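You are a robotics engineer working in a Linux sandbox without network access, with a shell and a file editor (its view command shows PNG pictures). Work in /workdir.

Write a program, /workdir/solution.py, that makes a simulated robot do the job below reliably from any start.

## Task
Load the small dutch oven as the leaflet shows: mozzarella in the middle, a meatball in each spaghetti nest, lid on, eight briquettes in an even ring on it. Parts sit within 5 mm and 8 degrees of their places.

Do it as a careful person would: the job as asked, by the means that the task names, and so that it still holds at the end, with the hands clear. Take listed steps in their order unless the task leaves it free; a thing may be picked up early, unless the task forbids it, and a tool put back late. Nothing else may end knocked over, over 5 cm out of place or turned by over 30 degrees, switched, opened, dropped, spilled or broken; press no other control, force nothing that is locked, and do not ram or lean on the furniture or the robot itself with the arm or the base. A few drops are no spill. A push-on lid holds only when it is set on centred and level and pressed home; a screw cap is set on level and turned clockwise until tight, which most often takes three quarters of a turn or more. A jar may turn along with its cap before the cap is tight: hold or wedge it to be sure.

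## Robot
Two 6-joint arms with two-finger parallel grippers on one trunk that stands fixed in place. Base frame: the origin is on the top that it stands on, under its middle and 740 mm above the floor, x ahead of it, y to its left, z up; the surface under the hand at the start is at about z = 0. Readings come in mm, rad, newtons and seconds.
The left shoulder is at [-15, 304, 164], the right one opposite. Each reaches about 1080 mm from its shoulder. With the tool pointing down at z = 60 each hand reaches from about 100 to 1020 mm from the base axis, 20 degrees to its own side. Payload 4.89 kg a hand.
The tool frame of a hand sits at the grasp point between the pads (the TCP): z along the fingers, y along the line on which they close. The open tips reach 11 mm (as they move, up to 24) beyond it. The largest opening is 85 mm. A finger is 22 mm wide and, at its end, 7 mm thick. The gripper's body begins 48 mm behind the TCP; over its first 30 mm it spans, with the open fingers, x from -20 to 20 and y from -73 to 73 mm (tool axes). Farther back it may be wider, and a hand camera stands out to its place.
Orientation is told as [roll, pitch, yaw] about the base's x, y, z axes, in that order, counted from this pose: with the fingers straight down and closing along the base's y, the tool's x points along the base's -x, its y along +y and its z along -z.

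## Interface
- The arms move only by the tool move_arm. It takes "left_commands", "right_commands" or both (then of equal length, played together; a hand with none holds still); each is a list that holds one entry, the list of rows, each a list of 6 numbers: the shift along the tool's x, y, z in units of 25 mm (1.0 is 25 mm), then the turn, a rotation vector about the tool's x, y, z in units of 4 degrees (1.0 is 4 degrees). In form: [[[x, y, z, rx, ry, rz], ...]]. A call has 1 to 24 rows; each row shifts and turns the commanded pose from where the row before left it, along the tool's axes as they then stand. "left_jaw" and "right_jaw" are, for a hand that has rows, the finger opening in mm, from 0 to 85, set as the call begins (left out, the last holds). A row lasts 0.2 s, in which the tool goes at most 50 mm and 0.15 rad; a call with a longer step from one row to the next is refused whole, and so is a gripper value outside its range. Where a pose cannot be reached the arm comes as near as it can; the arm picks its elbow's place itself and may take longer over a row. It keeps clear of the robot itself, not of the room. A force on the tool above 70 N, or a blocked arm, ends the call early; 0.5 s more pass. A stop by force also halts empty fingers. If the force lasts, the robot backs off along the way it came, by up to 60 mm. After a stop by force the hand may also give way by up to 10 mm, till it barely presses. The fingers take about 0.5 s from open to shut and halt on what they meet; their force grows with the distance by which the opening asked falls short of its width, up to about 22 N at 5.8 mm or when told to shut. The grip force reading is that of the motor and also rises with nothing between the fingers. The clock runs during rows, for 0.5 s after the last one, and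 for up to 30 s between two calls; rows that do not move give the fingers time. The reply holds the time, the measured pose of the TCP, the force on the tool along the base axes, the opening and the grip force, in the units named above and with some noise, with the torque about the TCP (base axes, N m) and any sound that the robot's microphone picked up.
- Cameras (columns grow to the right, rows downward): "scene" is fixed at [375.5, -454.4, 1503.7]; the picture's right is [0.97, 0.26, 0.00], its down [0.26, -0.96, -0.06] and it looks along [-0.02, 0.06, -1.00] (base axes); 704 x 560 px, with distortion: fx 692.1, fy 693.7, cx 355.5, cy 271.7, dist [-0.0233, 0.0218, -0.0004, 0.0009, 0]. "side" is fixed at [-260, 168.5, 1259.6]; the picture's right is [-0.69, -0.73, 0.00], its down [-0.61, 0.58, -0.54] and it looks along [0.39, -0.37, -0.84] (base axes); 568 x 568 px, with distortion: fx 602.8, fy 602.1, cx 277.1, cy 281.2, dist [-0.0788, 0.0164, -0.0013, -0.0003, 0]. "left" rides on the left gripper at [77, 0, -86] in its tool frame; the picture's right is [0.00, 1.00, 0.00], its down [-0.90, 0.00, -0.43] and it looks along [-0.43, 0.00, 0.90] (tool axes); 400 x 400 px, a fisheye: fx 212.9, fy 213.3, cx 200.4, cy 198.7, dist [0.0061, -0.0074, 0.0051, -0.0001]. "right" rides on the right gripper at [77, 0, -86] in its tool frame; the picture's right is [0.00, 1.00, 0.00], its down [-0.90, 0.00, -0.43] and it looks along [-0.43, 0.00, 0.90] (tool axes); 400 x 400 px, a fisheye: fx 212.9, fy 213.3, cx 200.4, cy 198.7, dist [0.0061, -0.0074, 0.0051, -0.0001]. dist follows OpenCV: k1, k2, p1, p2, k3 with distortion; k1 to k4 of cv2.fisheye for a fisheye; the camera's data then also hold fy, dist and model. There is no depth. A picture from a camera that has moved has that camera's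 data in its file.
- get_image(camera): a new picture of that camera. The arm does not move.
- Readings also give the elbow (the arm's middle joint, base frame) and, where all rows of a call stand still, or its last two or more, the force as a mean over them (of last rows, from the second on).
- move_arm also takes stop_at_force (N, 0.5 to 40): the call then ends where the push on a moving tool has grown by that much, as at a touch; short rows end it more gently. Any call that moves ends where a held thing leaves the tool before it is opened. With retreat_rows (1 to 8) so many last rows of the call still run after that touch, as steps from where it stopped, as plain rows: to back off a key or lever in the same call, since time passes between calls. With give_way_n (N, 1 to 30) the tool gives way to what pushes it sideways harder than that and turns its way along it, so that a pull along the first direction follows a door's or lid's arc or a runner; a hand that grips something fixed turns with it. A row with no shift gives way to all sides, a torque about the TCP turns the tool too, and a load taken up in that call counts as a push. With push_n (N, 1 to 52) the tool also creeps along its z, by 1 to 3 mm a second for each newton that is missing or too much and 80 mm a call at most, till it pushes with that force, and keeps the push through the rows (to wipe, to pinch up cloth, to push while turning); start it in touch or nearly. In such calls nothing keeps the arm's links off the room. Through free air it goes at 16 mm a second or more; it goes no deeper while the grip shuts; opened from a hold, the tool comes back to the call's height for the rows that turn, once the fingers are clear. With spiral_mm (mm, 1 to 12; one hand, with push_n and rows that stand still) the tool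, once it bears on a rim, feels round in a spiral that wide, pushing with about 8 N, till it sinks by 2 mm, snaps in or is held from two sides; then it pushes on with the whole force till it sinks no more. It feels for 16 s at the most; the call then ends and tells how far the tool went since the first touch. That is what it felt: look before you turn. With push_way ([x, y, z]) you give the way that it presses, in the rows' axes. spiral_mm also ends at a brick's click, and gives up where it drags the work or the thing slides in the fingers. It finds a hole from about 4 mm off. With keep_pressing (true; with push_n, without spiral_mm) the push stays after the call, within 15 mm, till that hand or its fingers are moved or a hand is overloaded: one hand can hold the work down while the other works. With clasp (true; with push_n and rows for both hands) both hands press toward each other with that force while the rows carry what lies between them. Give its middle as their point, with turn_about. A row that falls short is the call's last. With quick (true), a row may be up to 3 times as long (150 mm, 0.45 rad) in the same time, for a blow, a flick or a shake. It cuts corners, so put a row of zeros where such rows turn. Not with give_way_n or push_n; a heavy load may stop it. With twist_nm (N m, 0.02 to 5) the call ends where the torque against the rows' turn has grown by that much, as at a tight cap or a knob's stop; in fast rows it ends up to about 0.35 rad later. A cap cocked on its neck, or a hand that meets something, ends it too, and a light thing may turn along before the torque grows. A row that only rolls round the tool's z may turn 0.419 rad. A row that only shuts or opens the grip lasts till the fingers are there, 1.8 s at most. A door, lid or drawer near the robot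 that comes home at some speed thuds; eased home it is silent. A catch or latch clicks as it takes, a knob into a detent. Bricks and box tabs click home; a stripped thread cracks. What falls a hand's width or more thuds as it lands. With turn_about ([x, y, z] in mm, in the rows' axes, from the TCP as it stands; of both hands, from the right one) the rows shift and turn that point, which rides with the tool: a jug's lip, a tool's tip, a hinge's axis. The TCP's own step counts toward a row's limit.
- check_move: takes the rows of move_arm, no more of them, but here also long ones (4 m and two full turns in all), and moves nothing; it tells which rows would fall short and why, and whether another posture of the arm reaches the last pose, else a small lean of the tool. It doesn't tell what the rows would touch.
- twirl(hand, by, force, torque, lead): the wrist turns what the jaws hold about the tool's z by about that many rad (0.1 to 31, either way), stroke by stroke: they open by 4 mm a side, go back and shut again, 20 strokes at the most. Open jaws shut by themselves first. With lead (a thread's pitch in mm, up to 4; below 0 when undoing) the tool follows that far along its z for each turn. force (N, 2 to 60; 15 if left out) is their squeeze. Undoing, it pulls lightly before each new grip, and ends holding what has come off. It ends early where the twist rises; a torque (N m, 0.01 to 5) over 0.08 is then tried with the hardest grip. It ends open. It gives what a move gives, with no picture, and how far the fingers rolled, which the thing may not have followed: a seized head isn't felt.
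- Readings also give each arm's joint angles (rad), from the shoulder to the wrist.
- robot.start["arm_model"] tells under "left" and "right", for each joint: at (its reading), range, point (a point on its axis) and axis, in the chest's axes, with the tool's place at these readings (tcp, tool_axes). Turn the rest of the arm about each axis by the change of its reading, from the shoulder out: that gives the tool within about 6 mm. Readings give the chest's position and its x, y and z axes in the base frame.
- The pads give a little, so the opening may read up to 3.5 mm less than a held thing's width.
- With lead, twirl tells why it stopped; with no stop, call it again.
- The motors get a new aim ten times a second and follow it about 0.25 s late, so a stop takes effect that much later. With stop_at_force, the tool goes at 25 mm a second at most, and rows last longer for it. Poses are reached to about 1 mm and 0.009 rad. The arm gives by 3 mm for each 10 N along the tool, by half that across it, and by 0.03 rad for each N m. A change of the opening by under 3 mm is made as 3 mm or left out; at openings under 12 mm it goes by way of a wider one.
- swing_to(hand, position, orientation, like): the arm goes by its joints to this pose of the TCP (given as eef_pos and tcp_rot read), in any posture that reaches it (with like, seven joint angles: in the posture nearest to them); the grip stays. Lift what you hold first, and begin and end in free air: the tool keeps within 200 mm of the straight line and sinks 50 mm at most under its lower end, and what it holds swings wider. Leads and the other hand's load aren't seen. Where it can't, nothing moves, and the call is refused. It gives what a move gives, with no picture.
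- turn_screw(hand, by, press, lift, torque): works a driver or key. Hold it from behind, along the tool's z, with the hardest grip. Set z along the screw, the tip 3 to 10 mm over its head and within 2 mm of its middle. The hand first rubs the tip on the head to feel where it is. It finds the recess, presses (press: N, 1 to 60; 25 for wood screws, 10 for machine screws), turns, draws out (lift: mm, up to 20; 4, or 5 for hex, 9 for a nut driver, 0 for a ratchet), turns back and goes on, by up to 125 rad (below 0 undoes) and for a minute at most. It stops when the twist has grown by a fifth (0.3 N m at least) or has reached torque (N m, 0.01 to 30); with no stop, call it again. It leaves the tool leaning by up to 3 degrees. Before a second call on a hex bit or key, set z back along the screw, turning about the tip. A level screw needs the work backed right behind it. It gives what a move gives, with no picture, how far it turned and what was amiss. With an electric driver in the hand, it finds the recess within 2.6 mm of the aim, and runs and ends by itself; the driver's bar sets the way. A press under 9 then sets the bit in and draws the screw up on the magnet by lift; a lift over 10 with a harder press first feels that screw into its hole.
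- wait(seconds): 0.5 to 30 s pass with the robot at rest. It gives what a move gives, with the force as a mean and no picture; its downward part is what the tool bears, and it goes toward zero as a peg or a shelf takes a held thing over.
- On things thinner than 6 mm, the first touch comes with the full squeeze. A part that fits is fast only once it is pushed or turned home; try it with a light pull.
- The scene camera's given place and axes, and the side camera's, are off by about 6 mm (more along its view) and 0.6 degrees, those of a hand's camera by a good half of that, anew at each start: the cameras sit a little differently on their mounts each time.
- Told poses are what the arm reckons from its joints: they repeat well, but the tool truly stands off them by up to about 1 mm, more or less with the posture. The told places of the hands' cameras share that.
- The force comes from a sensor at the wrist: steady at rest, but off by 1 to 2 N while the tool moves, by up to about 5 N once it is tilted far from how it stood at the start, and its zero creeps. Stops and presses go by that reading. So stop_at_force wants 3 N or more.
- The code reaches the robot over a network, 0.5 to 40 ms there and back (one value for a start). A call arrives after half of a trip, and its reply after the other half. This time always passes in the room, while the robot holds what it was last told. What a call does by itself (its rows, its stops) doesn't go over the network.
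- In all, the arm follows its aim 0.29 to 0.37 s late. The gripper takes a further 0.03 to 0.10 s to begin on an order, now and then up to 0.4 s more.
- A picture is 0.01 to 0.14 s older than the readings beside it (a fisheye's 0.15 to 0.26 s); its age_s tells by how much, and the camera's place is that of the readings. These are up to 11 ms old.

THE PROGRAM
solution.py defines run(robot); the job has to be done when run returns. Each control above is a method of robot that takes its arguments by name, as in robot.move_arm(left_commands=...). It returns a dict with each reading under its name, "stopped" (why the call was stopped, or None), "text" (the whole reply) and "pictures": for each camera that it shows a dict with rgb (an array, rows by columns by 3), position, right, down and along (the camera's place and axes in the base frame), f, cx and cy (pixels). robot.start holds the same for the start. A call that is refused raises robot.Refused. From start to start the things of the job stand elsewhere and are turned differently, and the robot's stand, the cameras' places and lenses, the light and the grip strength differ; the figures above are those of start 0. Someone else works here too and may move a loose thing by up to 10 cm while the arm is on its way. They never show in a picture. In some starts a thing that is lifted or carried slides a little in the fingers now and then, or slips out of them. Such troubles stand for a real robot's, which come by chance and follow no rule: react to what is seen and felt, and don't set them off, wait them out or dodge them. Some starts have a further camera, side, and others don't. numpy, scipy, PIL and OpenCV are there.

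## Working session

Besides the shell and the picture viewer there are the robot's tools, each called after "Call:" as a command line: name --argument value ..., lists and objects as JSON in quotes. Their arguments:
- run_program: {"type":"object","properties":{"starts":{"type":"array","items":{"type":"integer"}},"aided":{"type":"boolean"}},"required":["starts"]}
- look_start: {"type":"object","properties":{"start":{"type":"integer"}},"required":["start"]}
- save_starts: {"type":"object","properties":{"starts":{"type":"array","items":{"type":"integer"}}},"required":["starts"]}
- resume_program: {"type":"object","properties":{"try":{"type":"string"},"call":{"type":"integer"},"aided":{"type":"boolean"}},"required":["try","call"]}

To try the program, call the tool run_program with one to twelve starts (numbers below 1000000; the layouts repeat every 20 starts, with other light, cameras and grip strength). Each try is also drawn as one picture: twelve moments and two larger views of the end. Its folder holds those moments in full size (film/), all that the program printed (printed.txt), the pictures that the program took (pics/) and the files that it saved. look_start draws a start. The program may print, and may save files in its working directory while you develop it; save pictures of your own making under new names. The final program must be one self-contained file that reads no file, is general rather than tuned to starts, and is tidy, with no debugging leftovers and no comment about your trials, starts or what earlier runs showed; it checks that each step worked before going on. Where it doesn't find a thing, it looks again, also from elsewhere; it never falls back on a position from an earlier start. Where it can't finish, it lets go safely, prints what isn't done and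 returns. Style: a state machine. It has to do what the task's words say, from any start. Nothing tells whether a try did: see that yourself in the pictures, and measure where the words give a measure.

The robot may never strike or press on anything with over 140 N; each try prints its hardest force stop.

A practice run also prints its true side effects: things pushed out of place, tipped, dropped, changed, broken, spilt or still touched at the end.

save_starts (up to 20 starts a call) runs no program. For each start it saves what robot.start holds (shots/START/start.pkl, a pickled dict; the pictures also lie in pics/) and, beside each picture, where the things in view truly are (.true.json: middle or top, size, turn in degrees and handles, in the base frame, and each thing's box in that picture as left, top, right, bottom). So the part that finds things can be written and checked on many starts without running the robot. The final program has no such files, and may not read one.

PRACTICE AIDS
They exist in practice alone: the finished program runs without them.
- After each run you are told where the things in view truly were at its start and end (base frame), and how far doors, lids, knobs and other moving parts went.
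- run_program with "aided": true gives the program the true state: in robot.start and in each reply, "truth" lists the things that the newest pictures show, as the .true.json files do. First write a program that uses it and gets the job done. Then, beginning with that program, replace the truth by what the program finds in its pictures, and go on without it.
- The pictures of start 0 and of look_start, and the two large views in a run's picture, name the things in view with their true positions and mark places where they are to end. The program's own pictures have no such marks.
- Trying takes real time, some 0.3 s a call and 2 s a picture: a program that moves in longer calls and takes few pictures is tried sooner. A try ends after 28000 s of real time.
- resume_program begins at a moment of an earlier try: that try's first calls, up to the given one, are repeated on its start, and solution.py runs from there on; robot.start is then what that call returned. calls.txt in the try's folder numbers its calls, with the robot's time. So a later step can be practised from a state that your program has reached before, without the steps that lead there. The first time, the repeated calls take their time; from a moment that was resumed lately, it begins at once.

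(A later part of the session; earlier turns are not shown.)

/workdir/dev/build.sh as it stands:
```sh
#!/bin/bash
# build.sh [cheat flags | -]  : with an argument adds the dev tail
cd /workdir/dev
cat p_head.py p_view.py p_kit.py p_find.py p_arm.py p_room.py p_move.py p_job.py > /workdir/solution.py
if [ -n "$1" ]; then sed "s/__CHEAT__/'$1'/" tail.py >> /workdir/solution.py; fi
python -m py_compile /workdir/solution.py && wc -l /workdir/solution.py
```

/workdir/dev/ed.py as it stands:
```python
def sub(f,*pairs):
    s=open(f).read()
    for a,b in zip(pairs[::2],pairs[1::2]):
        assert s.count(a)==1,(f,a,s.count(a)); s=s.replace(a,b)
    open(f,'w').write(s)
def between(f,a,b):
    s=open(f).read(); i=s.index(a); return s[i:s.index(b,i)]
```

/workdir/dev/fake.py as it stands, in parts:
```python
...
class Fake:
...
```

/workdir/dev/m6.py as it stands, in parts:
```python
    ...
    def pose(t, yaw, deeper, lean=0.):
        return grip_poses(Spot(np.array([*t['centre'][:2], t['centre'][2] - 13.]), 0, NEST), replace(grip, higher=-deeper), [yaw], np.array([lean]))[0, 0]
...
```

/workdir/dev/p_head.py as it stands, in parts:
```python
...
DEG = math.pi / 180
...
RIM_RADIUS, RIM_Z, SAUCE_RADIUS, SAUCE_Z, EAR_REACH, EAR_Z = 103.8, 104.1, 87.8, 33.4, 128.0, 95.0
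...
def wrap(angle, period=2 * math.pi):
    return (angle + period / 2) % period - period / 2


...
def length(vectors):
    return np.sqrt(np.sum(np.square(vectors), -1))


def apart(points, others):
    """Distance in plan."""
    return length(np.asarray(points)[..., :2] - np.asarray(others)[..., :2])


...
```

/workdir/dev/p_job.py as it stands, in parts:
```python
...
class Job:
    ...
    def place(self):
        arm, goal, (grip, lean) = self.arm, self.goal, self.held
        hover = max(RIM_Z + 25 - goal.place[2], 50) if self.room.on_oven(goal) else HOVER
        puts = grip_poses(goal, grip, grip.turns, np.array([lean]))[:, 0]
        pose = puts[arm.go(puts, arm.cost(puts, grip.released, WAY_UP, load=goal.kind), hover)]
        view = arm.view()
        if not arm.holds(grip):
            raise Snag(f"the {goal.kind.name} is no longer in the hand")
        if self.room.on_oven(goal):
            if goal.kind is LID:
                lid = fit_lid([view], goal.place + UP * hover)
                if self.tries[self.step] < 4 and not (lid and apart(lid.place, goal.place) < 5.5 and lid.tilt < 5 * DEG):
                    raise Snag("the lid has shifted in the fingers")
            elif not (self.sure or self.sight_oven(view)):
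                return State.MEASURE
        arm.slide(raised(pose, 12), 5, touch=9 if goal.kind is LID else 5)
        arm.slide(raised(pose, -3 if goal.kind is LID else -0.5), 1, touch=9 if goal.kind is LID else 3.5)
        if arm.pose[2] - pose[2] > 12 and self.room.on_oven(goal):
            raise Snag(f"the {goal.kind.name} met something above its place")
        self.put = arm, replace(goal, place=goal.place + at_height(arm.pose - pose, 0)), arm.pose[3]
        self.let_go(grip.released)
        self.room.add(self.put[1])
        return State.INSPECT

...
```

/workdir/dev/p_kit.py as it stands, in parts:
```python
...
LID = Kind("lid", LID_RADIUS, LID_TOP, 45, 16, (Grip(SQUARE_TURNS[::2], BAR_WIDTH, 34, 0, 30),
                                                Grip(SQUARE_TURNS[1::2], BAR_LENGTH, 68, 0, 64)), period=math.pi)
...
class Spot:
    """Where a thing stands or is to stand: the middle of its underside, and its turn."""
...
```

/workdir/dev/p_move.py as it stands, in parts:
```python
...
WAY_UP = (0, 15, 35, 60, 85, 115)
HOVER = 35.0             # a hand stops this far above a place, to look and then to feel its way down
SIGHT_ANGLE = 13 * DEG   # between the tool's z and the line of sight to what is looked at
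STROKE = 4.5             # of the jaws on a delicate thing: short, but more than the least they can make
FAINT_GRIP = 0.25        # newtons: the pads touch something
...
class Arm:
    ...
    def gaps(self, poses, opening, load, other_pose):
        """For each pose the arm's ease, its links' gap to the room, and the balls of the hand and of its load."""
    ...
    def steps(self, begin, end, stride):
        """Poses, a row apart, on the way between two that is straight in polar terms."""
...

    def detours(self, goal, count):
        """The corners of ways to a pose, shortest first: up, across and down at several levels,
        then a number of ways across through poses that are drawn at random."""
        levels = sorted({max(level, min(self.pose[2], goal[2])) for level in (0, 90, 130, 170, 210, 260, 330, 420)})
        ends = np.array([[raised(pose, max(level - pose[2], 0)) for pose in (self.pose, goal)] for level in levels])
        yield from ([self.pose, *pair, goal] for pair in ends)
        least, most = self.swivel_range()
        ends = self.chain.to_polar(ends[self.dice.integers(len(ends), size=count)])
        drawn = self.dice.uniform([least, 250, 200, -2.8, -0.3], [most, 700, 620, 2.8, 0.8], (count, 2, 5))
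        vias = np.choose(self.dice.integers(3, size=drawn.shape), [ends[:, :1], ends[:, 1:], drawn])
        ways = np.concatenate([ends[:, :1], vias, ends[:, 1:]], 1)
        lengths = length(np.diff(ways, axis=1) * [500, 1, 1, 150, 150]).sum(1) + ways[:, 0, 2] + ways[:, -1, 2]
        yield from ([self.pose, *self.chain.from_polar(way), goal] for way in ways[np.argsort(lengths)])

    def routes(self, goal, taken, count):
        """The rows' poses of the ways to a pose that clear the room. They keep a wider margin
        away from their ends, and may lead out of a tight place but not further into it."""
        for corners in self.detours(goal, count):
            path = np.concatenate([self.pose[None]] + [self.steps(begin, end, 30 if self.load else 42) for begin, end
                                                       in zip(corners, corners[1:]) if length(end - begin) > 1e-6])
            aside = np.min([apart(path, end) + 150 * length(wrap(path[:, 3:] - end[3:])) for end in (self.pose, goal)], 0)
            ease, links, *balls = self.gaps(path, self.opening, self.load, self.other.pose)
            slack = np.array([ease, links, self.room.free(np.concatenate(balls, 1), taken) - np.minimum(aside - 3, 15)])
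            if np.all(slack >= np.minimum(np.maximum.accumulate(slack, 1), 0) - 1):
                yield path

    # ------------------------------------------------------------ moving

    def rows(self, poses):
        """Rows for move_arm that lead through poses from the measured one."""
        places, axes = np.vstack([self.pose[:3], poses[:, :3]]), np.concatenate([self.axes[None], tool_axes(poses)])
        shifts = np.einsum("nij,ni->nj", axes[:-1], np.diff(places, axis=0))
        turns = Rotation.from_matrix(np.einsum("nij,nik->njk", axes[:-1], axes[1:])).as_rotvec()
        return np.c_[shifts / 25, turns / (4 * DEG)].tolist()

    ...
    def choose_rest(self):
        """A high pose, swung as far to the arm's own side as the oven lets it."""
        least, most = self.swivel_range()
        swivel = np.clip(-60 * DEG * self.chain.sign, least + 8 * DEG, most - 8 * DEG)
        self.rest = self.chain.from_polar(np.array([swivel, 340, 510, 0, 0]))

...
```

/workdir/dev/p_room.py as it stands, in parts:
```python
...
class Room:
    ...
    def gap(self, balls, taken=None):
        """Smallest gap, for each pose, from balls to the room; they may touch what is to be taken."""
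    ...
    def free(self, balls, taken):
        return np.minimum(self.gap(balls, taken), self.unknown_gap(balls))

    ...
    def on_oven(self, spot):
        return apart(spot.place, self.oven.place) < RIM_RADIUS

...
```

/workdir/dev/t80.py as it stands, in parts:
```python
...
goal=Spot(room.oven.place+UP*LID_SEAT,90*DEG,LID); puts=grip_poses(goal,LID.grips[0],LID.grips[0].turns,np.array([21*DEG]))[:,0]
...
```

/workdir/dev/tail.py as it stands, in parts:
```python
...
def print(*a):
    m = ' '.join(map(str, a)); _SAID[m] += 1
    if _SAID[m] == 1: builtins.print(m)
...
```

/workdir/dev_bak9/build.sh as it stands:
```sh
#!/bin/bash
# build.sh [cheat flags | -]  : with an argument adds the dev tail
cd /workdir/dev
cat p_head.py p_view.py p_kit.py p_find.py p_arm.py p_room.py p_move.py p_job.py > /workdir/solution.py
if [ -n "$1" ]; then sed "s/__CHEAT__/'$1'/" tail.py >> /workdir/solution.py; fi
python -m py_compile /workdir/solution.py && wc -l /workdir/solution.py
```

```bash
cd /workdir/dev
python - <<'E'
from ed import *
sub('p_move.py', between('p_move.py', "    def detours(self", "        ends = np.array([[raised"),
'''    def detours(self, goal, count):
        """The corners of ways to a pose, best first: up, across and down at several levels, then a number
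        of ways across through poses that are drawn at random. The lid goes high, since it may tip in the fingers."""
        low, high = sorted((self.pose[2], goal[2]))
        wanted = high if self.load is LID else low
        levels = sorted({max(level, low) for level in (wanted, 90, 130, 170, 210, 260, 330, 420)},
                        key=lambda level: (level < wanted, abs(level - wanted)))
''',
between('p_move.py', "    def routes(self", "    # ------------------------------------------------------------ moving"),
'''    def path(self, corners, stride):
        return np.concatenate([corners[:1]] + [self.steps(begin, end, stride) for begin, end in zip(corners, corners[1:])
                                               if length(end - begin) > 1e-6])

    def clears(self, path, taken):
        """Whether a path clears the room. It has to keep a wider margin away from its ends,
        and may lead out of a tight place but not further into it."""
        aside = np.min([apart(path, end) + 150 * length(wrap(path[:, 3:] - end[3:])) for end in path[[0, -1]]], 0)
        ease, links, *balls = self.gaps(path, self.opening, self.load, self.other.pose)
        slack = np.array([ease, links, self.room.free(np.concatenate(balls, 1), taken) - np.minimum(aside - 3, 15)])
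        return np.all(slack >= np.minimum(np.maximum.accumulate(slack, 1), 0) - 1)

    def routes(self, goal, taken, count):
        """The rows' poses of the ways to a pose that clear the room, between the rows as well."""
        for corners in self.detours(goal, count):
            path = self.path(corners, 30 if self.load else 42)
            if self.clears(path, taken) and self.clears(self.path(corners, 7), taken):
                yield path

''',
"HOVER = 35.0             # a hand stops this far above a place, to look and then to feel its way down\n",
"HOVER = 35.0             # a hand stops this far above a place, to look and then to feel its way down\nLID_HOVER = 70.0         # leaves room for a lid that hangs askew\n")
sub('p_job.py', "        hover = max(RIM_Z + 25 - goal.place[2], 50) if self.room.on_oven(goal) else HOVER\n",
"        hover = LID_HOVER if goal.kind is LID else max(RIM_Z + 25 - goal.place[2], 50) if self.room.on_oven(goal) else HOVER\n")
E
./build.sh -; cat > t81.py <<'E'
import sys; from fake import *
np.set_printoptions(precision=1,suppress=True,linewidth=200)
F=Fake(5); job=Job(F); room=job.room; room.oven=Spot(np.array([312.9,167.8,0]),10*DEG); room.leaflet=F.w.leaflet
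room.things=[Spot(np.array([311.8,170.4,99]),100*DEG,LID)]; room.ground=[[325,0,330],[267,320,219]]
a=job.arm.other
for x in (a,a.other): x.choose_rest(); x.pose=x.rest
p=np.array([[434.8,214.4,z,-8*DEG,21*DEG] for z in range(170,30,-7)])
print(np.c_[p[:,2],room.gap(a.gaps(p,45.9,None,a.other.pose)[2])].T)
E
python t81.py; python t80.py | head -30
```

```text
1720 /workdir/solution.py
[[170.  163.  156.  149.  142.  135.  128.  121.  114.  107.  100.   93.   86.   79.   72.   65.   58.   51.   44.   37. ]
 [ 28.6  22.   15.5   9.4   2.6  -3.4  -2.7  -1.3   0.1   1.2   2.3   0.7   2.    3.3   4.3   4.3   4.3   4.3   4.3   4.3]]
goal [325.5   3.6 151.7] [90. 21.] 22
   [ 267.6 -316.5   85. ] [93.4 21.1] gap 31
   [ 267.6 -316.5   99.6] [93.4 21.1] gap 46
   [ 267.6 -316.5  128.8] [93.4 21.1] gap 75
   [ 267.6 -316.5  158. ] [93.4 21.1] gap 89
   [ 267.6 -316.5  187.2] [93.4 21.1] gap 100
   [ 267.6 -316.5  201.7] [93.4 21.1] gap 107
   [ 274.1 -309.1  201.7] [93.3 21.1] gap 100
   [ 286.5 -293.3  201.7] [93.  21.1] gap 87
   [ 297.8 -275.9  201.7] [92.8 21.1] gap 73
   [ 308.  -257.2  201.7] [92.5 21.1] gap 60
   [ 317.  -237.2  201.7] [92.3 21.1] gap 51
   [ 324.7 -215.9  201.7] [92.1 21.1] gap 47
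   [ 330.9 -193.4  201.7] [91.8 21.1] gap 44
   [ 335.7 -169.8  201.7] [91.6 21. ] gap 44
   [ 339.  -145.3  201.7] [91.3 21. ] gap 44
   [ 340.5 -119.8  201.7] [91.1 21. ] gap 44
   [340.4 -93.4 201.7] [90.8 21. ] gap 44
   [338.5 -66.4 201.7] [90.6 21. ] gap 44
   [334.7 -38.8 201.7] [90.4 21. ] gap 44
   [329.1 -10.6 201.7] [90.1 21. ] gap 44
   [325.5   3.6 201.7] [90. 21.] gap 44
goal [325.5  -2.4 151.7] [270.  21.] 39
   [ 267.6 -316.5   85. ] [93.4 21.1] gap 31
   [ 267.6 -316.5   99.6] [93.4 21.1] gap 46
   [ 267.6 -316.5  128.8] [93.4 21.1] gap 75
   [ 267.6 -316.5  157.9] [93.4 21.1] gap 89
   [ 267.6 -316.5  187.1] [93.4 21.1] gap 100
   [ 267.6 -316.5  216.2] [93.4 21.1] gap 115
   [ 267.6 -316.5  245.4] [93.4 21.1] gap 135
```

```bash
cd /workdir/dev; python - <<'E'
from ed import *
sub('p_move.py', "np.minimum(aside - 3, 15)", "np.clip(aside - 3, 2, 15)")
E
./build.sh -; export OMP_NUM_THREADS=1 OPENBLAS_NUM_THREADS=1; (python fake.py 0 1 2 3 4 5 6 7 8 9 > o1.txt 2>&1 &  python fake.py 10 11 12 13 14 15 16 17 18 19 > o2.txt 2>&1; wait); cat o1.txt o2.txt
```

```text
1720 /workdir/solution.py
0 OK  t=632 calls=297 pics=71 states=72 cpu=57 ev 0 
1 OK  t=622 calls=286 pics=70 states=70 cpu=51 ev 0 
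2 OK  t=634 calls=290 pics=70 states=70 cpu=44 ev 0 
3 OK  t=615 calls=294 pics=71 states=72 cpu=56 ev 0 
4 OK  t=686 calls=316 pics=80 states=77 cpu=45 ev 0 
5 OK  t=662 calls=303 pics=74 states=71 cpu=42 ev 0 
6 OK  t=636 calls=290 pics=70 states=70 cpu=37 ev 0 
7 OK  t=620 calls=295 pics=71 states=72 cpu=63 ev 0 
8 OK  t=626 calls=292 pics=70 states=70 cpu=42 ev 0 
9 OK  t=650 calls=305 pics=72 states=75 cpu=49 ev 0 
10 OK  t=652 calls=302 pics=75 states=73 cpu=42 ev 0 
11 OK  t=631 calls=302 pics=72 states=74 cpu=58 ev 0 
12 OK  t=622 calls=288 pics=70 states=70 cpu=36 ev 0 
13 OK  t=630 calls=296 pics=75 states=73 cpu=44 ev 0 
14 OK  t=615 calls=287 pics=70 states=70 cpu=49 ev 0 
15 OK  t=664 calls=301 pics=74 states=71 cpu=35 ev 0 
16 OK  t=641 calls=290 pics=70 states=70 cpu=49 ev 0 
17 OK  t=611 calls=290 pics=70 states=70 cpu=34 ev 0 
18 OK  t=646 calls=296 pics=75 states=73 cpu=55 ev 0 
19 OK  t=641 calls=302 pics=76 states=75 cpu=46 ev 0 
```

Call:
run_program --starts '[125,45,17,127,128,129,130,131,132,133]' --aided true

```text
start 125: the program ran to its end; ended at 879 s after 528 calls; force stops 0; side effects: none; picture: runs/048_start125/film.png
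truly, at the start (base frame, mm): small oven lid middle [268.0, -320.0, 26.0], turned -87.0 degrees; mozzarella piece middle [220.0, 406.0, 15.0], turned 77.0 degrees; spaghetti nest middle [286.0, 382.0, 17.0], turned -103.0 degrees; frozen meatball middle [206.0, 347.0, 18.0], turned -103.0 degrees; spaghetti nest middle [267.0, 302.0, 17.0], turned -33.0 degrees; frozen meatball middle [192.0, 289.0, 18.0], turned -3.0 degrees; spaghetti nest middle [249.0, 222.0, 17.0], turned 37.0 degrees; frozen meatball middle [179.0, 230.0, 18.0], turned 97.0 degrees; quick-light briquette middle [441.0, 418.0, 17.0], turned -93.0 degrees; quick-light briquette middle [437.0, 351.0, 17.0], turned -88.0 degrees; quick-light briquette middle [432.0, 283.0, 17.0], turned -95.0 degrees; quick-light briquette middle [428.0, 215.0, 17.0], turned -98.0 degrees; quick-light briquette middle [509.0, 414.0, 17.0], turned -100.0 degrees; quick-light briquette middle [505.0, 346.0, 17.0], turned -100.0 degrees; quick-light briquette middle [500.0, 278.0, 17.0], turned -95.0 degrees; quick-light briquette middle [496.0, 211.0, 17.0], turned -100.0 degrees
truly, at the end (base frame, mm): small oven lid middle [326.0, 0.0, 124.0], turned -90.0 degrees; mozzarella piece middle [325.0, 1.0, 44.0], turned 33.0 degrees; spaghetti nest middle [299.0, -46.0, 46.0], turned -28.0 degrees; frozen meatball middle [299.0, -44.0, 58.0], turned -59.0 degrees; spaghetti nest middle [299.0, 46.0, 46.0], turned -63.0 degrees; frozen meatball middle [300.0, 45.0, 58.0], turned -18.0 degrees; spaghetti nest middle [377.0, 0.0, 46.0], turned -98.0 degrees; frozen meatball middle [377.0, 1.0, 58.0], turned 112.0 degrees; quick-light briquette middle [325.0, 72.0, 123.0], turned 0.0 degrees; quick-light briquette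 middle [376.0, -50.0, 123.0], turned 45.0 degrees; quick-light briquette middle [328.0, -70.0, 123.0], turned 0.0 degrees; quick-light briquette middle [277.0, -50.0, 123.0], turned 45.0 degrees; quick-light briquette middle [378.0, 51.0, 123.0], turned -44.0 degrees; quick-light briquette middle [397.0, 2.0, 123.0], turned -180.0 degrees; quick-light briquette middle [275.0, 50.0, 123.0], turned 135.0 degrees; quick-light briquette middle [254.0, 0.0, 123.0], turned -179.0 degrees
The oven is loaded.
time 879 calls 528 pics 81 cpu 70 snags 0 retries {11: 2} repeats []

start 45: the program ran to its end; ended at 951 s after 602 calls; force stops 0; side effects: none; picture: runs/048_start45/film.png
truly, at the start (base frame, mm): small oven lid middle [268.0, -320.0, 26.0], turned -87.0 degrees; mozzarella piece middle [220.0, 406.0, 15.0], turned 77.0 degrees; spaghetti nest middle [286.0, 382.0, 17.0], turned -103.0 degrees; frozen meatball middle [206.0, 347.0, 18.0], turned -103.0 degrees; spaghetti nest middle [267.0, 302.0, 17.0], turned -33.0 degrees; frozen meatball middle [192.0, 289.0, 18.0], turned -3.0 degrees; spaghetti nest middle [249.0, 222.0, 17.0], turned 37.0 degrees; frozen meatball middle [179.0, 230.0, 18.0], turned 97.0 degrees; quick-light briquette middle [441.0, 418.0, 17.0], turned -93.0 degrees; quick-light briquette middle [437.0, 351.0, 17.0], turned -88.0 degrees; quick-light briquette middle [432.0, 283.0, 17.0], turned -95.0 degrees; quick-light briquette middle [428.0, 215.0, 17.0], turned -98.0 degrees; quick-light briquette middle [509.0, 414.0, 17.0], turned -100.0 degrees; quick-light briquette middle [505.0, 346.0, 17.0], turned -100.0 degrees; quick-light briquette middle [500.0, 278.0, 17.0], turned -95.0 degrees;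 quick-light briquette middle [496.0, 211.0, 17.0], turned -100.0 degrees
truly, at the end (base frame, mm): small oven lid middle [325.0, -1.0, 124.0], turned -90.0 degrees; mozzarella piece middle [324.0, 1.0, 44.0], turned 32.0 degrees; spaghetti nest middle [299.0, -46.0, 46.0], turned -28.0 degrees; spaghetti nest middle [298.0, 45.0, 46.0], turned -63.0 degrees; frozen meatball middle [300.0, 46.0, 58.0], turned -17.0 degrees; spaghetti nest middle [378.0, -1.0, 46.0], turned -113.0 degrees; frozen meatball middle [378.0, 1.0, 58.0], turned 111.0 degrees; quick-light briquette middle [326.0, 71.0, 123.0], turned 0.0 degrees; quick-light briquette middle [377.0, -51.0, 123.0], turned 45.0 degrees; quick-light briquette middle [325.0, -72.0, 123.0], turned 0.0 degrees; quick-light briquette middle [255.0, -2.0, 123.0], turned -90.0 degrees; quick-light briquette middle [376.0, 52.0, 123.0], turned -135.0 degrees; quick-light briquette middle [397.0, 0.0, 123.0], turned -179.0 degrees; quick-light briquette middle [275.0, 51.0, 123.0], turned -135.0 degrees; quick-light briquette middle [275.0, -50.0, 123.0], turned 137.0 degrees; grooved post middle [468.0, 636.0, 74.0], turned -90.0 degrees
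The oven is loaded.
time 951 calls 602 pics 82 cpu 80 snags 0 retries {} repeats []

start 17: the program ran to its end; ended at 825 s after 528 calls; force stops 0; side effects: none; picture: runs/048_start17/film.png
truly, at the start (base frame, mm): small oven lid middle [183.0, -797.0, 26.0], turned 161.0 degrees; mozzarella piece middle [153.0, -133.0, 15.0], turned 93.0 degrees; spaghetti nest middle [224.0, -138.0, 17.0], turned -87.0 degrees; frozen meatball middle [156.0, -193.0, 18.0], turned -87.0 degrees; spaghetti nest middle [228.0, -220.0, 17.0], turned -17.0 degrees; frozen meatball middle [159.0, -253.0, 18.0], turned 13.0 degrees; spaghetti nest middle [232.0, -301.0, 17.0], turned 53.0 degrees; frozen meatball middle [162.0, -313.0, 18.0], turned 113.0 degrees; quick-light briquette middle [430.0, -106.0, 17.0], turned -79.0 degrees; quick-light briquette middle [443.0, -173.0, 17.0], turned -74.0 degrees; quick-light briquette middle [455.0, -240.0, 17.0], turned -81.0 degrees; quick-light briquette middle [468.0, -306.0, 17.0], turned -84.0 degrees; quick-light briquette middle [497.0, -93.0, 17.0], turned -86.0 degrees; quick-light briquette middle [510.0, -160.0, 17.0], turned -85.0 degrees; quick-light briquette middle [522.0, -227.0, 17.0], turned -80.0 degrees; quick-light briquette middle [535.0, -294.0, 17.0], turned -86.0 degrees
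truly, at the end (base frame, mm): small oven lid middle [324.0, -498.0, 124.0], turned -90.0 degrees; mozzarella piece middle [327.0, -501.0, 44.0], turned 32.0 degrees; spaghetti nest middle [299.0, -544.0, 46.0], turned -72.0 degrees; frozen meatball middle [377.0, -499.0, 58.0], turned -164.0 degrees; spaghetti nest middle [379.0, -500.0, 46.0], turned -62.0 degrees; frozen meatball middle [297.0, -454.0, 58.0], turned -59.0 degrees; spaghetti nest middle [300.0, -454.0, 46.0], turned -39.0 degrees; frozen meatball middle [299.0, -546.0, 58.0], turned 60.0 degrees; quick-light briquette middle [395.0, -500.0, 123.0], turned -90.0 degrees; quick-light briquette middle [253.0, -498.0, 123.0], turned -90.0 degrees; quick-light briquette middle [274.0, -449.0, 123.0], turned -45.0 degrees; quick-light briquette middle [274.0, -550.0, 123.0], turned -135.0 degrees; quick-light briquette middle [375.0, -450.0, 123.0], turned 135.0 degrees; quick-light briquette middle [323.0, -571.0, 123.0], turned 177.0 degrees; quick-light briquette middle [324.0, -428.0, 123.0], turned 0.0 degrees; quick-light briquette middle [374.0, -549.0, 123.0], turned 135.0 degrees
The oven is loaded.
time 825 calls 528 pics 71 cpu 56 snags 0 retries {} repeats []

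start 127: the program ran to its end; ended at 797 s after 494 calls; force stops 0; side effects: none; picture: runs/048_start127/film.png
truly, at the start (base frame, mm): small oven lid middle [261.0, -602.0, 26.0], turned 69.0 degrees; mozzarella piece middle [202.0, 62.0, 15.0], turned 105.0 degrees; spaghetti nest middle [272.0, 73.0, 17.0], turned -75.0 degrees; frozen meatball middle [217.0, 4.0, 18.0], turned -75.0 degrees; spaghetti nest middle [293.0, -7.0, 17.0], turned -5.0 degrees; frozen meatball middle [233.0, -54.0, 18.0], turned 25.0 degrees; spaghetti nest middle [314.0, -86.0, 17.0], turned 65.0 degrees; frozen meatball middle [248.0, -112.0, 18.0], turned 125.0 degrees; quick-light briquette middle [440.0, 92.0, 17.0], turned -76.0 degrees; quick-light briquette middle [455.0, 26.0, 17.0], turned -72.0 degrees; quick-light briquette middle [470.0, -40.0, 17.0], turned -79.0 degrees; quick-light briquette middle [485.0, -107.0, 17.0], turned -82.0 degrees; quick-light briquette middle [507.0, 107.0, 17.0], turned -84.0 degrees; quick-light briquette middle [522.0, 41.0, 17.0], turned -83.0 degrees; quick-light briquette middle [536.0, -25.0, 17.0], turned -78.0 degrees; quick-light briquette middle [551.0, -92.0, 17.0], turned -84.0 degrees
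truly, at the end (base frame, mm): small oven lid middle [324.0, -299.0, 124.0], turned 90.0 degrees; mozzarella piece middle [324.0, -298.0, 44.0], turned 60.0 degrees; spaghetti nest middle [299.0, -344.0, 46.0], turned 150.0 degrees; frozen meatball middle [378.0, -299.0, 58.0], turned -135.0 degrees; spaghetti nest middle [298.0, -254.0, 46.0], turned -170.0 degrees; frozen meatball middle [298.0, -254.0, 58.0], turned -22.0 degrees; spaghetti nest middle [377.0, -300.0, 46.0], turned -55.0 degrees; frozen meatball middle [299.0, -346.0, 58.0], turned -157.0 degrees; quick-light briquette middle [397.0, -299.0, 123.0], turned -89.0 degrees; quick-light briquette middle [274.0, -248.0, 123.0], turned -135.0 degrees; quick-light briquette middle [253.0, -299.0, 123.0], turned 90.0 degrees; quick-light briquette middle [273.0, -350.0, 123.0], turned 45.0 degrees; quick-light briquette middle [375.0, -249.0, 123.0], turned -135.0 degrees; quick-light briquette middle [326.0, -228.0, 123.0], turned 0.0 degrees; quick-light briquette middle [374.0, -350.0, 123.0], turned -135.0 degrees; quick-light briquette middle [324.0, -370.0, 123.0], turned -90.0 degrees
The oven is loaded.
time 797 calls 494 pics 70 cpu 61 snags 0 retries {} repeats []

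start 128: the program ran to its end; ended at 835 s after 517 calls; force stops 0; side effects: none; picture: runs/048_start128/film.png
truly, at the start (base frame, mm): small oven lid middle [219.0, -809.0, 26.0], turned 97.0 degrees; mozzarella piece middle [231.0, -93.0, 15.0], turned 88.0 degrees; spaghetti nest middle [301.0, -104.0, 17.0], turned -92.0 degrees; frozen meatball middle [229.0, -153.0, 18.0], turned -92.0 degrees; spaghetti nest middle [298.0, -186.0, 17.0], turned -22.0 degrees; frozen meatball middle [227.0, -213.0, 18.0], turned 8.0 degrees; spaghetti nest middle [294.0, -268.0, 17.0], turned 48.0 degrees; frozen meatball middle [224.0, -273.0, 18.0], turned 108.0 degrees; quick-light briquette middle [496.0, -118.0, 17.0], turned -88.0 degrees; quick-light briquette middle [497.0, -186.0, 17.0], turned -84.0 degrees; quick-light briquette middle [498.0, -254.0, 17.0], turned -91.0 degrees; quick-light briquette middle [499.0, -322.0, 17.0], turned -94.0 degrees; quick-light briquette middle [564.0, -117.0, 17.0], turned -96.0 degrees; quick-light briquette middle [565.0, -185.0, 17.0], turned -95.0 degrees; quick-light briquette middle [566.0, -253.0, 17.0], turned -90.0 degrees; quick-light briquette middle [567.0, -321.0, 17.0], turned -96.0 degrees
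truly, at the end (base frame, mm): small oven lid middle [325.0, -500.0, 124.0], turned 90.0 degrees; mozzarella piece middle [325.0, -500.0, 44.0], turned 28.0 degrees; spaghetti nest middle [298.0, -546.0, 46.0], turned 133.0 degrees; frozen meatball middle [378.0, -499.0, 58.0], turned -167.0 degrees; spaghetti nest middle [299.0, -454.0, 46.0], turned -38.0 degrees; frozen meatball middle [298.0, -454.0, 58.0], turned -52.0 degrees; spaghetti nest middle [378.0, -499.0, 46.0], turned 20.0 degrees; frozen meatball middle [298.0, -546.0, 58.0], turned 45.0 degrees; quick-light briquette middle [253.0, -499.0, 123.0], turned -90.0 degrees; quick-light briquette middle [326.0, -430.0, 123.0], turned 0.0 degrees; quick-light briquette middle [274.0, -450.0, 123.0], turned -45.0 degrees; quick-light briquette middle [274.0, -550.0, 123.0], turned -135.0 degrees; quick-light briquette middle [376.0, -450.0, 123.0], turned 136.0 degrees; quick-light briquette middle [396.0, -498.0, 123.0], turned -90.0 degrees; quick-light briquette middle [375.0, -550.0, 123.0], turned -135.0 degrees; quick-light briquette middle [325.0, -571.0, 123.0], turned 180.0 degrees
The oven is loaded.
time 835 calls 517 pics 70 cpu 55 snags 0 retries {} repeats []

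start 129: the program ran to its end; ended at 912 s after 583 calls; force stops 0; side effects: none; picture: runs/048_start129/film.png
truly, at the start (base frame, mm): small oven lid middle [286.0, -589.0, 26.0], turned 145.0 degrees; mozzarella piece middle [113.0, 114.0, 15.0], turned 107.0 degrees; spaghetti nest middle [182.0, 126.0, 17.0], turned -73.0 degrees; frozen meatball middle [130.0, 56.0, 18.0], turned -73.0 degrees; spaghetti nest middle [206.0, 48.0, 17.0], turned -3.0 degrees; frozen meatball middle [148.0, -1.0, 18.0], turned 27.0 degrees; spaghetti nest middle [230.0, -31.0, 17.0], turned 67.0 degrees; frozen meatball middle [165.0, -59.0, 18.0], turned 127.0 degrees; quick-light briquette middle [357.0, 138.0, 17.0], turned -90.0 degrees; quick-light briquette middle [357.0, 70.0, 17.0], turned -85.0 degrees; quick-light briquette middle [356.0, 2.0, 17.0], turned -93.0 degrees; quick-light briquette middle [355.0, -66.0, 17.0], turned -95.0 degrees; quick-light briquette middle [425.0, 137.0, 17.0], turned -97.0 degrees; quick-light briquette middle [425.0, 69.0, 17.0], turned -97.0 degrees; quick-light briquette middle [424.0, 1.0, 17.0], turned -92.0 degrees; quick-light briquette middle [423.0, -67.0, 17.0], turned -97.0 degrees
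truly, at the end (base frame, mm): small oven lid middle [278.0, -249.0, 124.0], turned 91.0 degrees; mozzarella piece middle [278.0, -248.0, 44.0], turned 166.0 degrees; spaghetti nest middle [251.0, -294.0, 46.0], turned 1.0 degrees; frozen meatball middle [250.0, -293.0, 58.0], turned 2.0 degrees; spaghetti nest middle [250.0, -204.0, 46.0], turned 12.0 degrees; frozen meatball middle [328.0, -247.0, 58.0], turned -65.0 degrees; spaghetti nest middle [328.0, -248.0, 46.0], turned -24.0 degrees; frozen meatball middle [249.0, -204.0, 58.0], turned 95.0 degrees; quick-light briquette middle [349.0, -249.0, 123.0], turned -90.0 degrees; quick-light briquette middle [328.0, -300.0, 123.0], turned 135.0 degrees; quick-light briquette middle [206.0, -248.0, 123.0], turned -179.0 degrees; quick-light briquette middle [227.0, -299.0, 123.0], turned -45.0 degrees; quick-light briquette middle [328.0, -199.0, 123.0], turned -45.0 degrees; quick-light briquette middle [277.0, -177.0, 123.0], turned -180.0 degrees; quick-light briquette middle [278.0, -320.0, 123.0], turned 90.0 degrees; quick-light briquette middle [226.0, -199.0, 123.0], turned -44.0 degrees
The oven is loaded.
time 912 calls 583 pics 74 cpu 64 snags 0 retries {} repeats []

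start 130: the program ran to its end; ended at 831 s after 515 calls; force stops 0; side effects: none; picture: runs/048_start130/film.png
truly, at the start (base frame, mm): small oven lid middle [337.0, -319.0, 26.0], turned -71.0 degrees; mozzarella piece middle [233.0, 396.0, 15.0], turned 79.0 degrees; spaghetti nest middle [300.0, 375.0, 17.0], turned -101.0 degrees; frozen meatball middle [221.0, 338.0, 18.0], turned -101.0 degrees; spaghetti nest middle [284.0, 294.0, 17.0], turned -31.0 degrees; frozen meatball middle [210.0, 279.0, 18.0], turned -1.0 degrees; spaghetti nest middle [268.0, 214.0, 17.0], turned 39.0 degrees; frozen meatball middle [198.0, 220.0, 18.0], turned 99.0 degrees; quick-light briquette middle [407.0, 405.0, 17.0], turned -81.0 degrees; quick-light briquette middle [416.0, 337.0, 17.0], turned -77.0 degrees; quick-light briquette middle [426.0, 270.0, 17.0], turned -84.0 degrees; quick-light briquette middle [435.0, 203.0, 17.0], turned -87.0 degrees; quick-light briquette middle [474.0, 414.0, 17.0], turned -89.0 degrees; quick-light briquette middle [484.0, 347.0, 17.0], turned -88.0 degrees; quick-light briquette middle [493.0, 279.0, 17.0], turned -83.0 degrees; quick-light briquette middle [503.0, 212.0, 17.0], turned -89.0 degrees
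truly, at the end (base frame, mm): small oven lid middle [327.0, 0.0, 124.0], turned -90.0 degrees; mozzarella piece middle [326.0, 0.0, 44.0], turned 34.0 degrees; spaghetti nest middle [301.0, -46.0, 46.0], turned -26.0 degrees; frozen meatball middle [300.0, -47.0, 58.0], turned 38.0 degrees; spaghetti nest middle [301.0, 45.0, 46.0], turned -60.0 degrees; frozen meatball middle [300.0, 45.0, 58.0], turned -17.0 degrees; spaghetti nest middle [378.0, 1.0, 46.0], turned -81.0 degrees; frozen meatball middle [378.0, 1.0, 58.0], turned 114.0 degrees; quick-light briquette middle [398.0, 0.0, 123.0], turned -91.0 degrees; quick-light briquette middle [376.0, -52.0, 123.0], turned -45.0 degrees; quick-light briquette middle [256.0, 0.0, 123.0], turned -180.0 degrees; quick-light briquette middle [275.0, -51.0, 123.0], turned -135.0 degrees; quick-light briquette middle [377.0, 50.0, 123.0], turned -135.0 degrees; quick-light briquette middle [327.0, 71.0, 123.0], turned 180.0 degrees; quick-light briquette middle [278.0, 51.0, 123.0], turned -135.0 degrees; quick-light briquette middle [327.0, -74.0, 123.0], turned 90.0 degrees
The oven is loaded.
time 831 calls 515 pics 78 cpu 64 snags 0 retries {} repeats []

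start 131: the program ran to its end; ended at 807 s after 505 calls; force stops 0; side effects: none; picture: runs/048_start131/film.png
truly, at the start (base frame, mm): small oven lid middle [226.0, -663.0, 26.0], turned 171.0 degrees; mozzarella piece middle [182.0, 16.0, 15.0], turned 95.0 degrees; spaghetti nest middle [252.0, 14.0, 17.0], turned -85.0 degrees; frozen meatball middle [187.0, -44.0, 18.0], turned -85.0 degrees; spaghetti nest middle [260.0, -68.0, 17.0], turned -15.0 degrees; frozen meatball middle [193.0, -104.0, 18.0], turned 15.0 degrees; spaghetti nest middle [267.0, -149.0, 17.0], turned 55.0 degrees; frozen meatball middle [198.0, -164.0, 18.0], turned 115.0 degrees; quick-light briquette middle [482.0, 57.0, 17.0], turned -103.0 degrees; quick-light briquette middle [466.0, -9.0, 17.0], turned -98.0 degrees; quick-light briquette middle [450.0, -75.0, 17.0], turned -105.0 degrees; quick-light briquette middle [434.0, -141.0, 17.0], turned -108.0 degrees; quick-light briquette middle [548.0, 41.0, 17.0], turned -110.0 degrees; quick-light briquette middle [532.0, -25.0, 17.0], turned -109.0 degrees; quick-light briquette middle [516.0, -91.0, 17.0], turned -104.0 degrees; quick-light briquette middle [501.0, -157.0, 17.0], turned -110.0 degrees
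truly, at the end (base frame, mm): small oven lid middle [325.0, -349.0, 124.0], turned 90.0 degrees; mozzarella piece middle [325.0, -351.0, 44.0], turned 51.0 degrees; spaghetti nest middle [299.0, -394.0, 46.0], turned 156.0 degrees; frozen meatball middle [376.0, -350.0, 58.0], turned -144.0 degrees; spaghetti nest middle [299.0, -305.0, 46.0], turned -15.0 degrees; frozen meatball middle [297.0, -304.0, 58.0], turned -30.0 degrees; spaghetti nest middle [377.0, -351.0, 46.0], turned -35.0 degrees; frozen meatball middle [300.0, -394.0, 58.0], turned 101.0 degrees; quick-light briquette middle [396.0, -350.0, 123.0], turned -90.0 degrees; quick-light briquette middle [326.0, -420.0, 123.0], turned -180.0 degrees; quick-light briquette middle [274.0, -299.0, 123.0], turned 135.0 degrees; quick-light briquette middle [273.0, -400.0, 123.0], turned -45.0 degrees; quick-light briquette middle [374.0, -297.0, 123.0], turned 135.0 degrees; quick-light briquette middle [324.0, -278.0, 123.0], turned 180.0 degrees; quick-light briquette middle [375.0, -401.0, 123.0], turned -136.0 degrees; quick-light briquette middle [254.0, -350.0, 123.0], turned -91.0 degrees
The oven is loaded.
time 807 calls 505 pics 72 cpu 66 snags 0 retries {} repeats []

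start 132: the program ran to its end; ended at 877 s after 549 calls; force stops 0; side effects: none; picture: runs/048_start132/film.png
truly, at the start (base frame, mm): small oven lid middle [203.0, -803.0, 26.0], turned 158.0 degrees; mozzarella piece middle [168.0, -136.0, 15.0], turned 91.0 degrees; spaghetti nest middle [238.0, -142.0, 17.0], turned -89.0 degrees; frozen meatball middle [168.0, -195.0, 18.0], turned -89.0 degrees; spaghetti nest middle [239.0, -224.0, 17.0], turned -19.0 degrees; frozen meatball middle [169.0, -256.0, 18.0], turned 11.0 degrees; spaghetti nest middle [240.0, -306.0, 17.0], turned 51.0 degrees; frozen meatball middle [170.0, -315.0, 18.0], turned 111.0 degrees; quick-light briquette middle [415.0, -89.0, 17.0], turned -92.0 degrees; quick-light briquette middle [411.0, -156.0, 17.0], turned -88.0 degrees; quick-light briquette middle [407.0, -224.0, 17.0], turned -95.0 degrees; quick-light briquette middle [404.0, -292.0, 17.0], turned -98.0 degrees; quick-light briquette middle [483.0, -92.0, 17.0], turned -100.0 degrees; quick-light briquette middle [479.0, -160.0, 17.0], turned -99.0 degrees; quick-light briquette middle [475.0, -228.0, 17.0], turned -94.0 degrees; quick-light briquette middle [472.0, -296.0, 17.0], turned -100.0 degrees
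truly, at the end (base frame, mm): small oven lid middle [326.0, -499.0, 124.0], turned -90.0 degrees; mozzarella piece middle [326.0, -501.0, 44.0], turned 30.0 degrees; spaghetti nest middle [302.0, -545.0, 46.0], turned 121.0 degrees; frozen meatball middle [379.0, -498.0, 58.0], turned -165.0 degrees; spaghetti nest middle [378.0, -499.0, 46.0], turned -64.0 degrees; frozen meatball middle [298.0, -455.0, 58.0], turned -50.0 degrees; spaghetti nest middle [300.0, -454.0, 46.0], turned -38.0 degrees; frozen meatball middle [302.0, -544.0, 58.0], turned 57.0 degrees; quick-light briquette middle [376.0, -448.0, 123.0], turned 135.0 degrees; quick-light briquette middle [255.0, -500.0, 123.0], turned 91.0 degrees; quick-light briquette middle [276.0, -449.0, 123.0], turned -44.0 degrees; quick-light briquette middle [276.0, -551.0, 123.0], turned -135.0 degrees; quick-light briquette middle [398.0, -499.0, 123.0], turned -180.0 degrees; quick-light briquette middle [325.0, -428.0, 123.0], turned 180.0 degrees; quick-light briquette middle [377.0, -549.0, 123.0], turned -135.0 degrees; quick-light briquette middle [325.0, -571.0, 123.0], turned 0.0 degrees
The oven is loaded.
time 877 calls 549 pics 69 cpu 48 snags 0 retries {} repeats []

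start 133: the program ran to its end; ended at 880 s after 540 calls; force stops 0; side effects: none; picture: runs/048_start133/film.png
truly, at the start (base frame, mm): small oven lid middle [347.0, -392.0, 26.0], turned 15.0 degrees; mozzarella piece middle [175.0, 284.0, 15.0], turned 80.0 degrees; spaghetti nest middle [243.0, 263.0, 17.0], turned -100.0 degrees; frozen meatball middle [164.0, 225.0, 18.0], turned -100.0 degrees; spaghetti nest middle [228.0, 183.0, 17.0], turned -30.0 degrees; frozen meatball middle [154.0, 166.0, 18.0], turned 0.0 degrees; spaghetti nest middle [213.0, 102.0, 17.0], turned 40.0 degrees; frozen meatball middle [143.0, 107.0, 18.0], turned 100.0 degrees; quick-light briquette middle [463.0, 310.0, 17.0], turned -97.0 degrees; quick-light briquette middle [454.0, 242.0, 17.0], turned -93.0 degrees; quick-light briquette middle [444.0, 175.0, 17.0], turned -100.0 degrees; quick-light briquette middle [434.0, 108.0, 17.0], turned -103.0 degrees; quick-light briquette middle [531.0, 300.0, 17.0], turned -105.0 degrees; quick-light briquette middle [521.0, 233.0, 17.0], turned -104.0 degrees; quick-light briquette middle [511.0, 166.0, 17.0], turned -99.0 degrees; quick-light briquette middle [502.0, 98.0, 17.0], turned -105.0 degrees
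truly, at the end (base frame, mm): small oven lid middle [325.0, -101.0, 124.0], turned 90.0 degrees; mozzarella piece middle [325.0, -100.0, 44.0], turned 65.0 degrees; spaghetti nest middle [301.0, -146.0, 46.0], turned 5.0 degrees; frozen meatball middle [302.0, -145.0, 58.0], turned -114.0 degrees; spaghetti nest middle [300.0, -54.0, 46.0], turned -76.0 degrees; frozen meatball middle [299.0, -54.0, 58.0], turned -15.0 degrees; spaghetti nest middle [377.0, -99.0, 46.0], turned 100.0 degrees; frozen meatball middle [377.0, -99.0, 58.0], turned 100.0 degrees; quick-light briquette middle [397.0, -101.0, 123.0], turned -90.0 degrees; quick-light briquette middle [377.0, -150.0, 123.0], turned 45.0 degrees; quick-light briquette middle [326.0, -172.0, 123.0], turned -90.0 degrees; quick-light briquette middle [274.0, -152.0, 123.0], turned 45.0 degrees; quick-light briquette middle [376.0, -50.0, 123.0], turned 135.0 degrees; quick-light briquette middle [325.0, -28.0, 123.0], turned -180.0 degrees; quick-light briquette middle [275.0, -49.0, 123.0], turned 45.0 degrees; quick-light briquette middle [254.0, -101.0, 123.0], turned -180.0 degrees
The oven is loaded.
time 880 calls 540 pics 74 cpu 62 snags 0 retries {} repeats []
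```

```bash
cd /workdir/dev; python score.py ../runs/048_start*; python t71.py nest ../runs/048_start* | cut -c1-60 | awk '{print $2}' | sort | uniq -c; grep -B12 "APPROACH.*lid" ../runs/048_start45/trace.txt | head -14 | cut -c1-120; grep -h "in hand" ../runs/048_start125/trace.txt; cat score.py
```

```text
048_start125 | 1.0 | 0.3 0.7 0.7 | 1.0 1.2 1.3 | 1.0 | 2.5 0.3 3.3 0.6 0.7 0.7 2.1 2.6 | tilt [0, 0, 0]
048_start127 | 2.2 | 0.3 1.1 1.3 | 1.2 1.1 0.7 | 1.4 | 1.6 1.2 1.6 1.7 1.5 1.2 1.2 0.7 | tilt [0, 0, 0]
048_start128 | 0.0 | 1.2 0.7 1.1 | 1.2 1.1 1.1 | 0.0 | 0.7 1.2 0.3 0.7 0.6 1.6 2.0 0.7 | tilt [0, 0, 0]
048_start129 | 3.6 | 2.1 1.3 2.5 | 3.1 0.7 2.6 | 3.2 | 2.8 3.0 3.3 1.5 2.6 2.6 2.9 2.6 | tilt [0, 0, 0]
048_start130 | 1.0 | 1.2 2.2 2.3 | 1.2 1.2 2.1 | 2.0 | 0.7 2.3 3.4 3.5 1.7 2.0 1.7 1.6 | tilt [0, 0, 0]
048_start131 | 1.0 | 1.0 0.3 1.3 | 1.3 2.0 1.7 | 1.0 | 1.6 0.3 1.6 0.8 0.7 1.2 0.3 2.9 | tilt [0, 0, 0]
048_start132 | 1.4 | 1.2 1.3 3.2 | 2.6 0.9 3.4 | 1.4 | 1.5 1.3 0.3 1.5 2.1 0.7 2.0 1.7 | tilt [0, 0, 0]
048_start133 | 0.0 | 1.0 1.3 2.3 | 1.0 0.7 3.2 | 1.0 | 1.7 1.0 1.2 0.7 1.6 0.7 1.2 0.7 | tilt [0, 0, 0]
048_start17 | 2.2 | 1.7 1.3 1.3 | 1.0 2.0 0.7 | 2.2 | 0.7 2.1 2.0 0.8 2.0 1.2 1.3 0.6 | tilt [0, 0, 0]
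048_start45 | 1.4 | 1.2 0.9 0.7 | 1.2 1.3 1.1 | 1.0 | 0.6 2.4 0.7 0.7 1.7 1.0 0.7 1.7 | tilt [0, 0, 0]
meatball off nominal [1.2 2.7 3.2 3.4] off nest [1.4 2.2 2.3 3. ]
     30 ok
      384 rows 14 [306.1 -45.9  85.2] F [-0.9  0.7 -0.8] w 29.2 g 10.3  
      385 jaw 33.50 [306.1 -45.9  85.1] F [-0.8  0.9 -0.5] w 33.6 g 0.1  
INSPECT t=589 call=387 left meatball
    pic 45 call 390 left [378.7  14.5 147.4] [15. 13.]
   oven [325.5  -0.3   0. ] -0.0 shift [-0.6 -0.1] done 7 cpu 0.6
      mozz off goal [-1.7  0.3  0. ]  q1.00 err [-0.2 -1.   0.4] 
      nest off goal [-0.6 -0.8  0. ]  q1.00 err [-0.8 -0.1  0.4] 
      nest off goal [-0.9 -1.4  0. ]  q0.97 err [-0.6 -1.   0.4] 
      nest off goal [-1.5  0.1  0. ]  q0.93 err [-0.2  0.   0.4] 
      meat off goal [0.6 0.4 0. ]  q1.00 err [ 0.  -1.4  0.9] 
      meat off goal [-1.  -0.2  0. ]  q1.00 err [-0.1 -0.6  0.9] 
      meat off goal [0.6 0.5 0. ]  q0.92 err [-0.8 -0.5  0.9] 
APPROACH t=591 call=390 left lid
   in hand [ 0.8 -0.7 -1. ] tilt 0 
   in hand [-0.3  0.  -1.1] tilt 0 
   in hand [-0.5 -0.4  1.3] tilt 0 
   in hand [ 0.7 -0.7 -0.8] tilt 1 
   in hand [ 0.7 -0.5 -1. ] tilt 1 
   in hand [-0.5  0.2 -0.2] tilt 1 
   in hand [0.2 0.2 1.4] tilt 4 
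   in hand [-0.9  0.2  0.3] tilt 1 yaw -0
   in hand [-0.1 -0.1 -0.3] tilt 1 yaw -0
   in hand [-2.4  0.2  0.4] tilt 0 yaw -0
   in hand [-0.5 -1.  -0.1] tilt 1 yaw -0
   in hand [ 0.4  0.3 -0. ] tilt 0 yaw -0
   in hand [-0.1 -0.9 -0.4] tilt 0 yaw -0
   in hand [-0.8  0.5  4.4] tilt 1 yaw -0
   in hand [ 0.7  0.2 -0.3] tilt 0 yaw -0
   in hand [-1.3  0.3 -0.2] tilt 0 yaw 0
"""Final offsets from the truth of aided logs: python score.py RUNS"""
from lib import *
OY={0:-400,1:-250,2:-500,3:-400,4:-100,5:0,6:-500,7:-300,8:-500,9:-250,10:0,11:-350,12:-500,13:-100,14:-500,15:0,16:-200,17:-500,18:-100,19:-100}
allm=[]
for d in sys.argv[1:]:
    d=d.rstrip('/'); L=pickle.load(open(d+'/log.pkl','rb')); s=int(d.split('start')[1])%20
    o=np.array([275 if s==9 else 325,OY[s],0.])
    last={}
    for l in L:
        for t in l['truth'] or []:
            c=np.array(t['centre'])
            for i,(k,r,a) in enumerate(PLAN):
                if k.name[:4] in t['name'] or (k is LID and 'lid' in t['name']):
                    g=o+heading(np.array(a))*r
                    if apart(c,g)<15 and (c[2]<70 if i<7 else 110<c[2]<127): last[i]=(c-g,t)
    out=[]
    for i in range(16):
        out.append('%.1f'%np.hypot(*last[i][0][:2]) if i in last else '--')
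        if 4<=i<7 and i in last: allm.append((np.hypot(*last[i][0][:2]),apart(last[i][0],last[i-3][0]),last[i][1]['tilt']))
    print(os.path.basename(d),'|',out[0],'|',*out[1:4],'|',*out[4:7],'|',out[7],'|',*out[8:],'| tilt',[last[i][1]['tilt'] for i in range(4,7) if i in last])
a=np.array(allm); print('meatball off nominal',np.percentile(a[:,0],[50,90,97,100]).round(1),'off nest',np.percentile(a[:,1],[50,90,97,100]).round(1))
```

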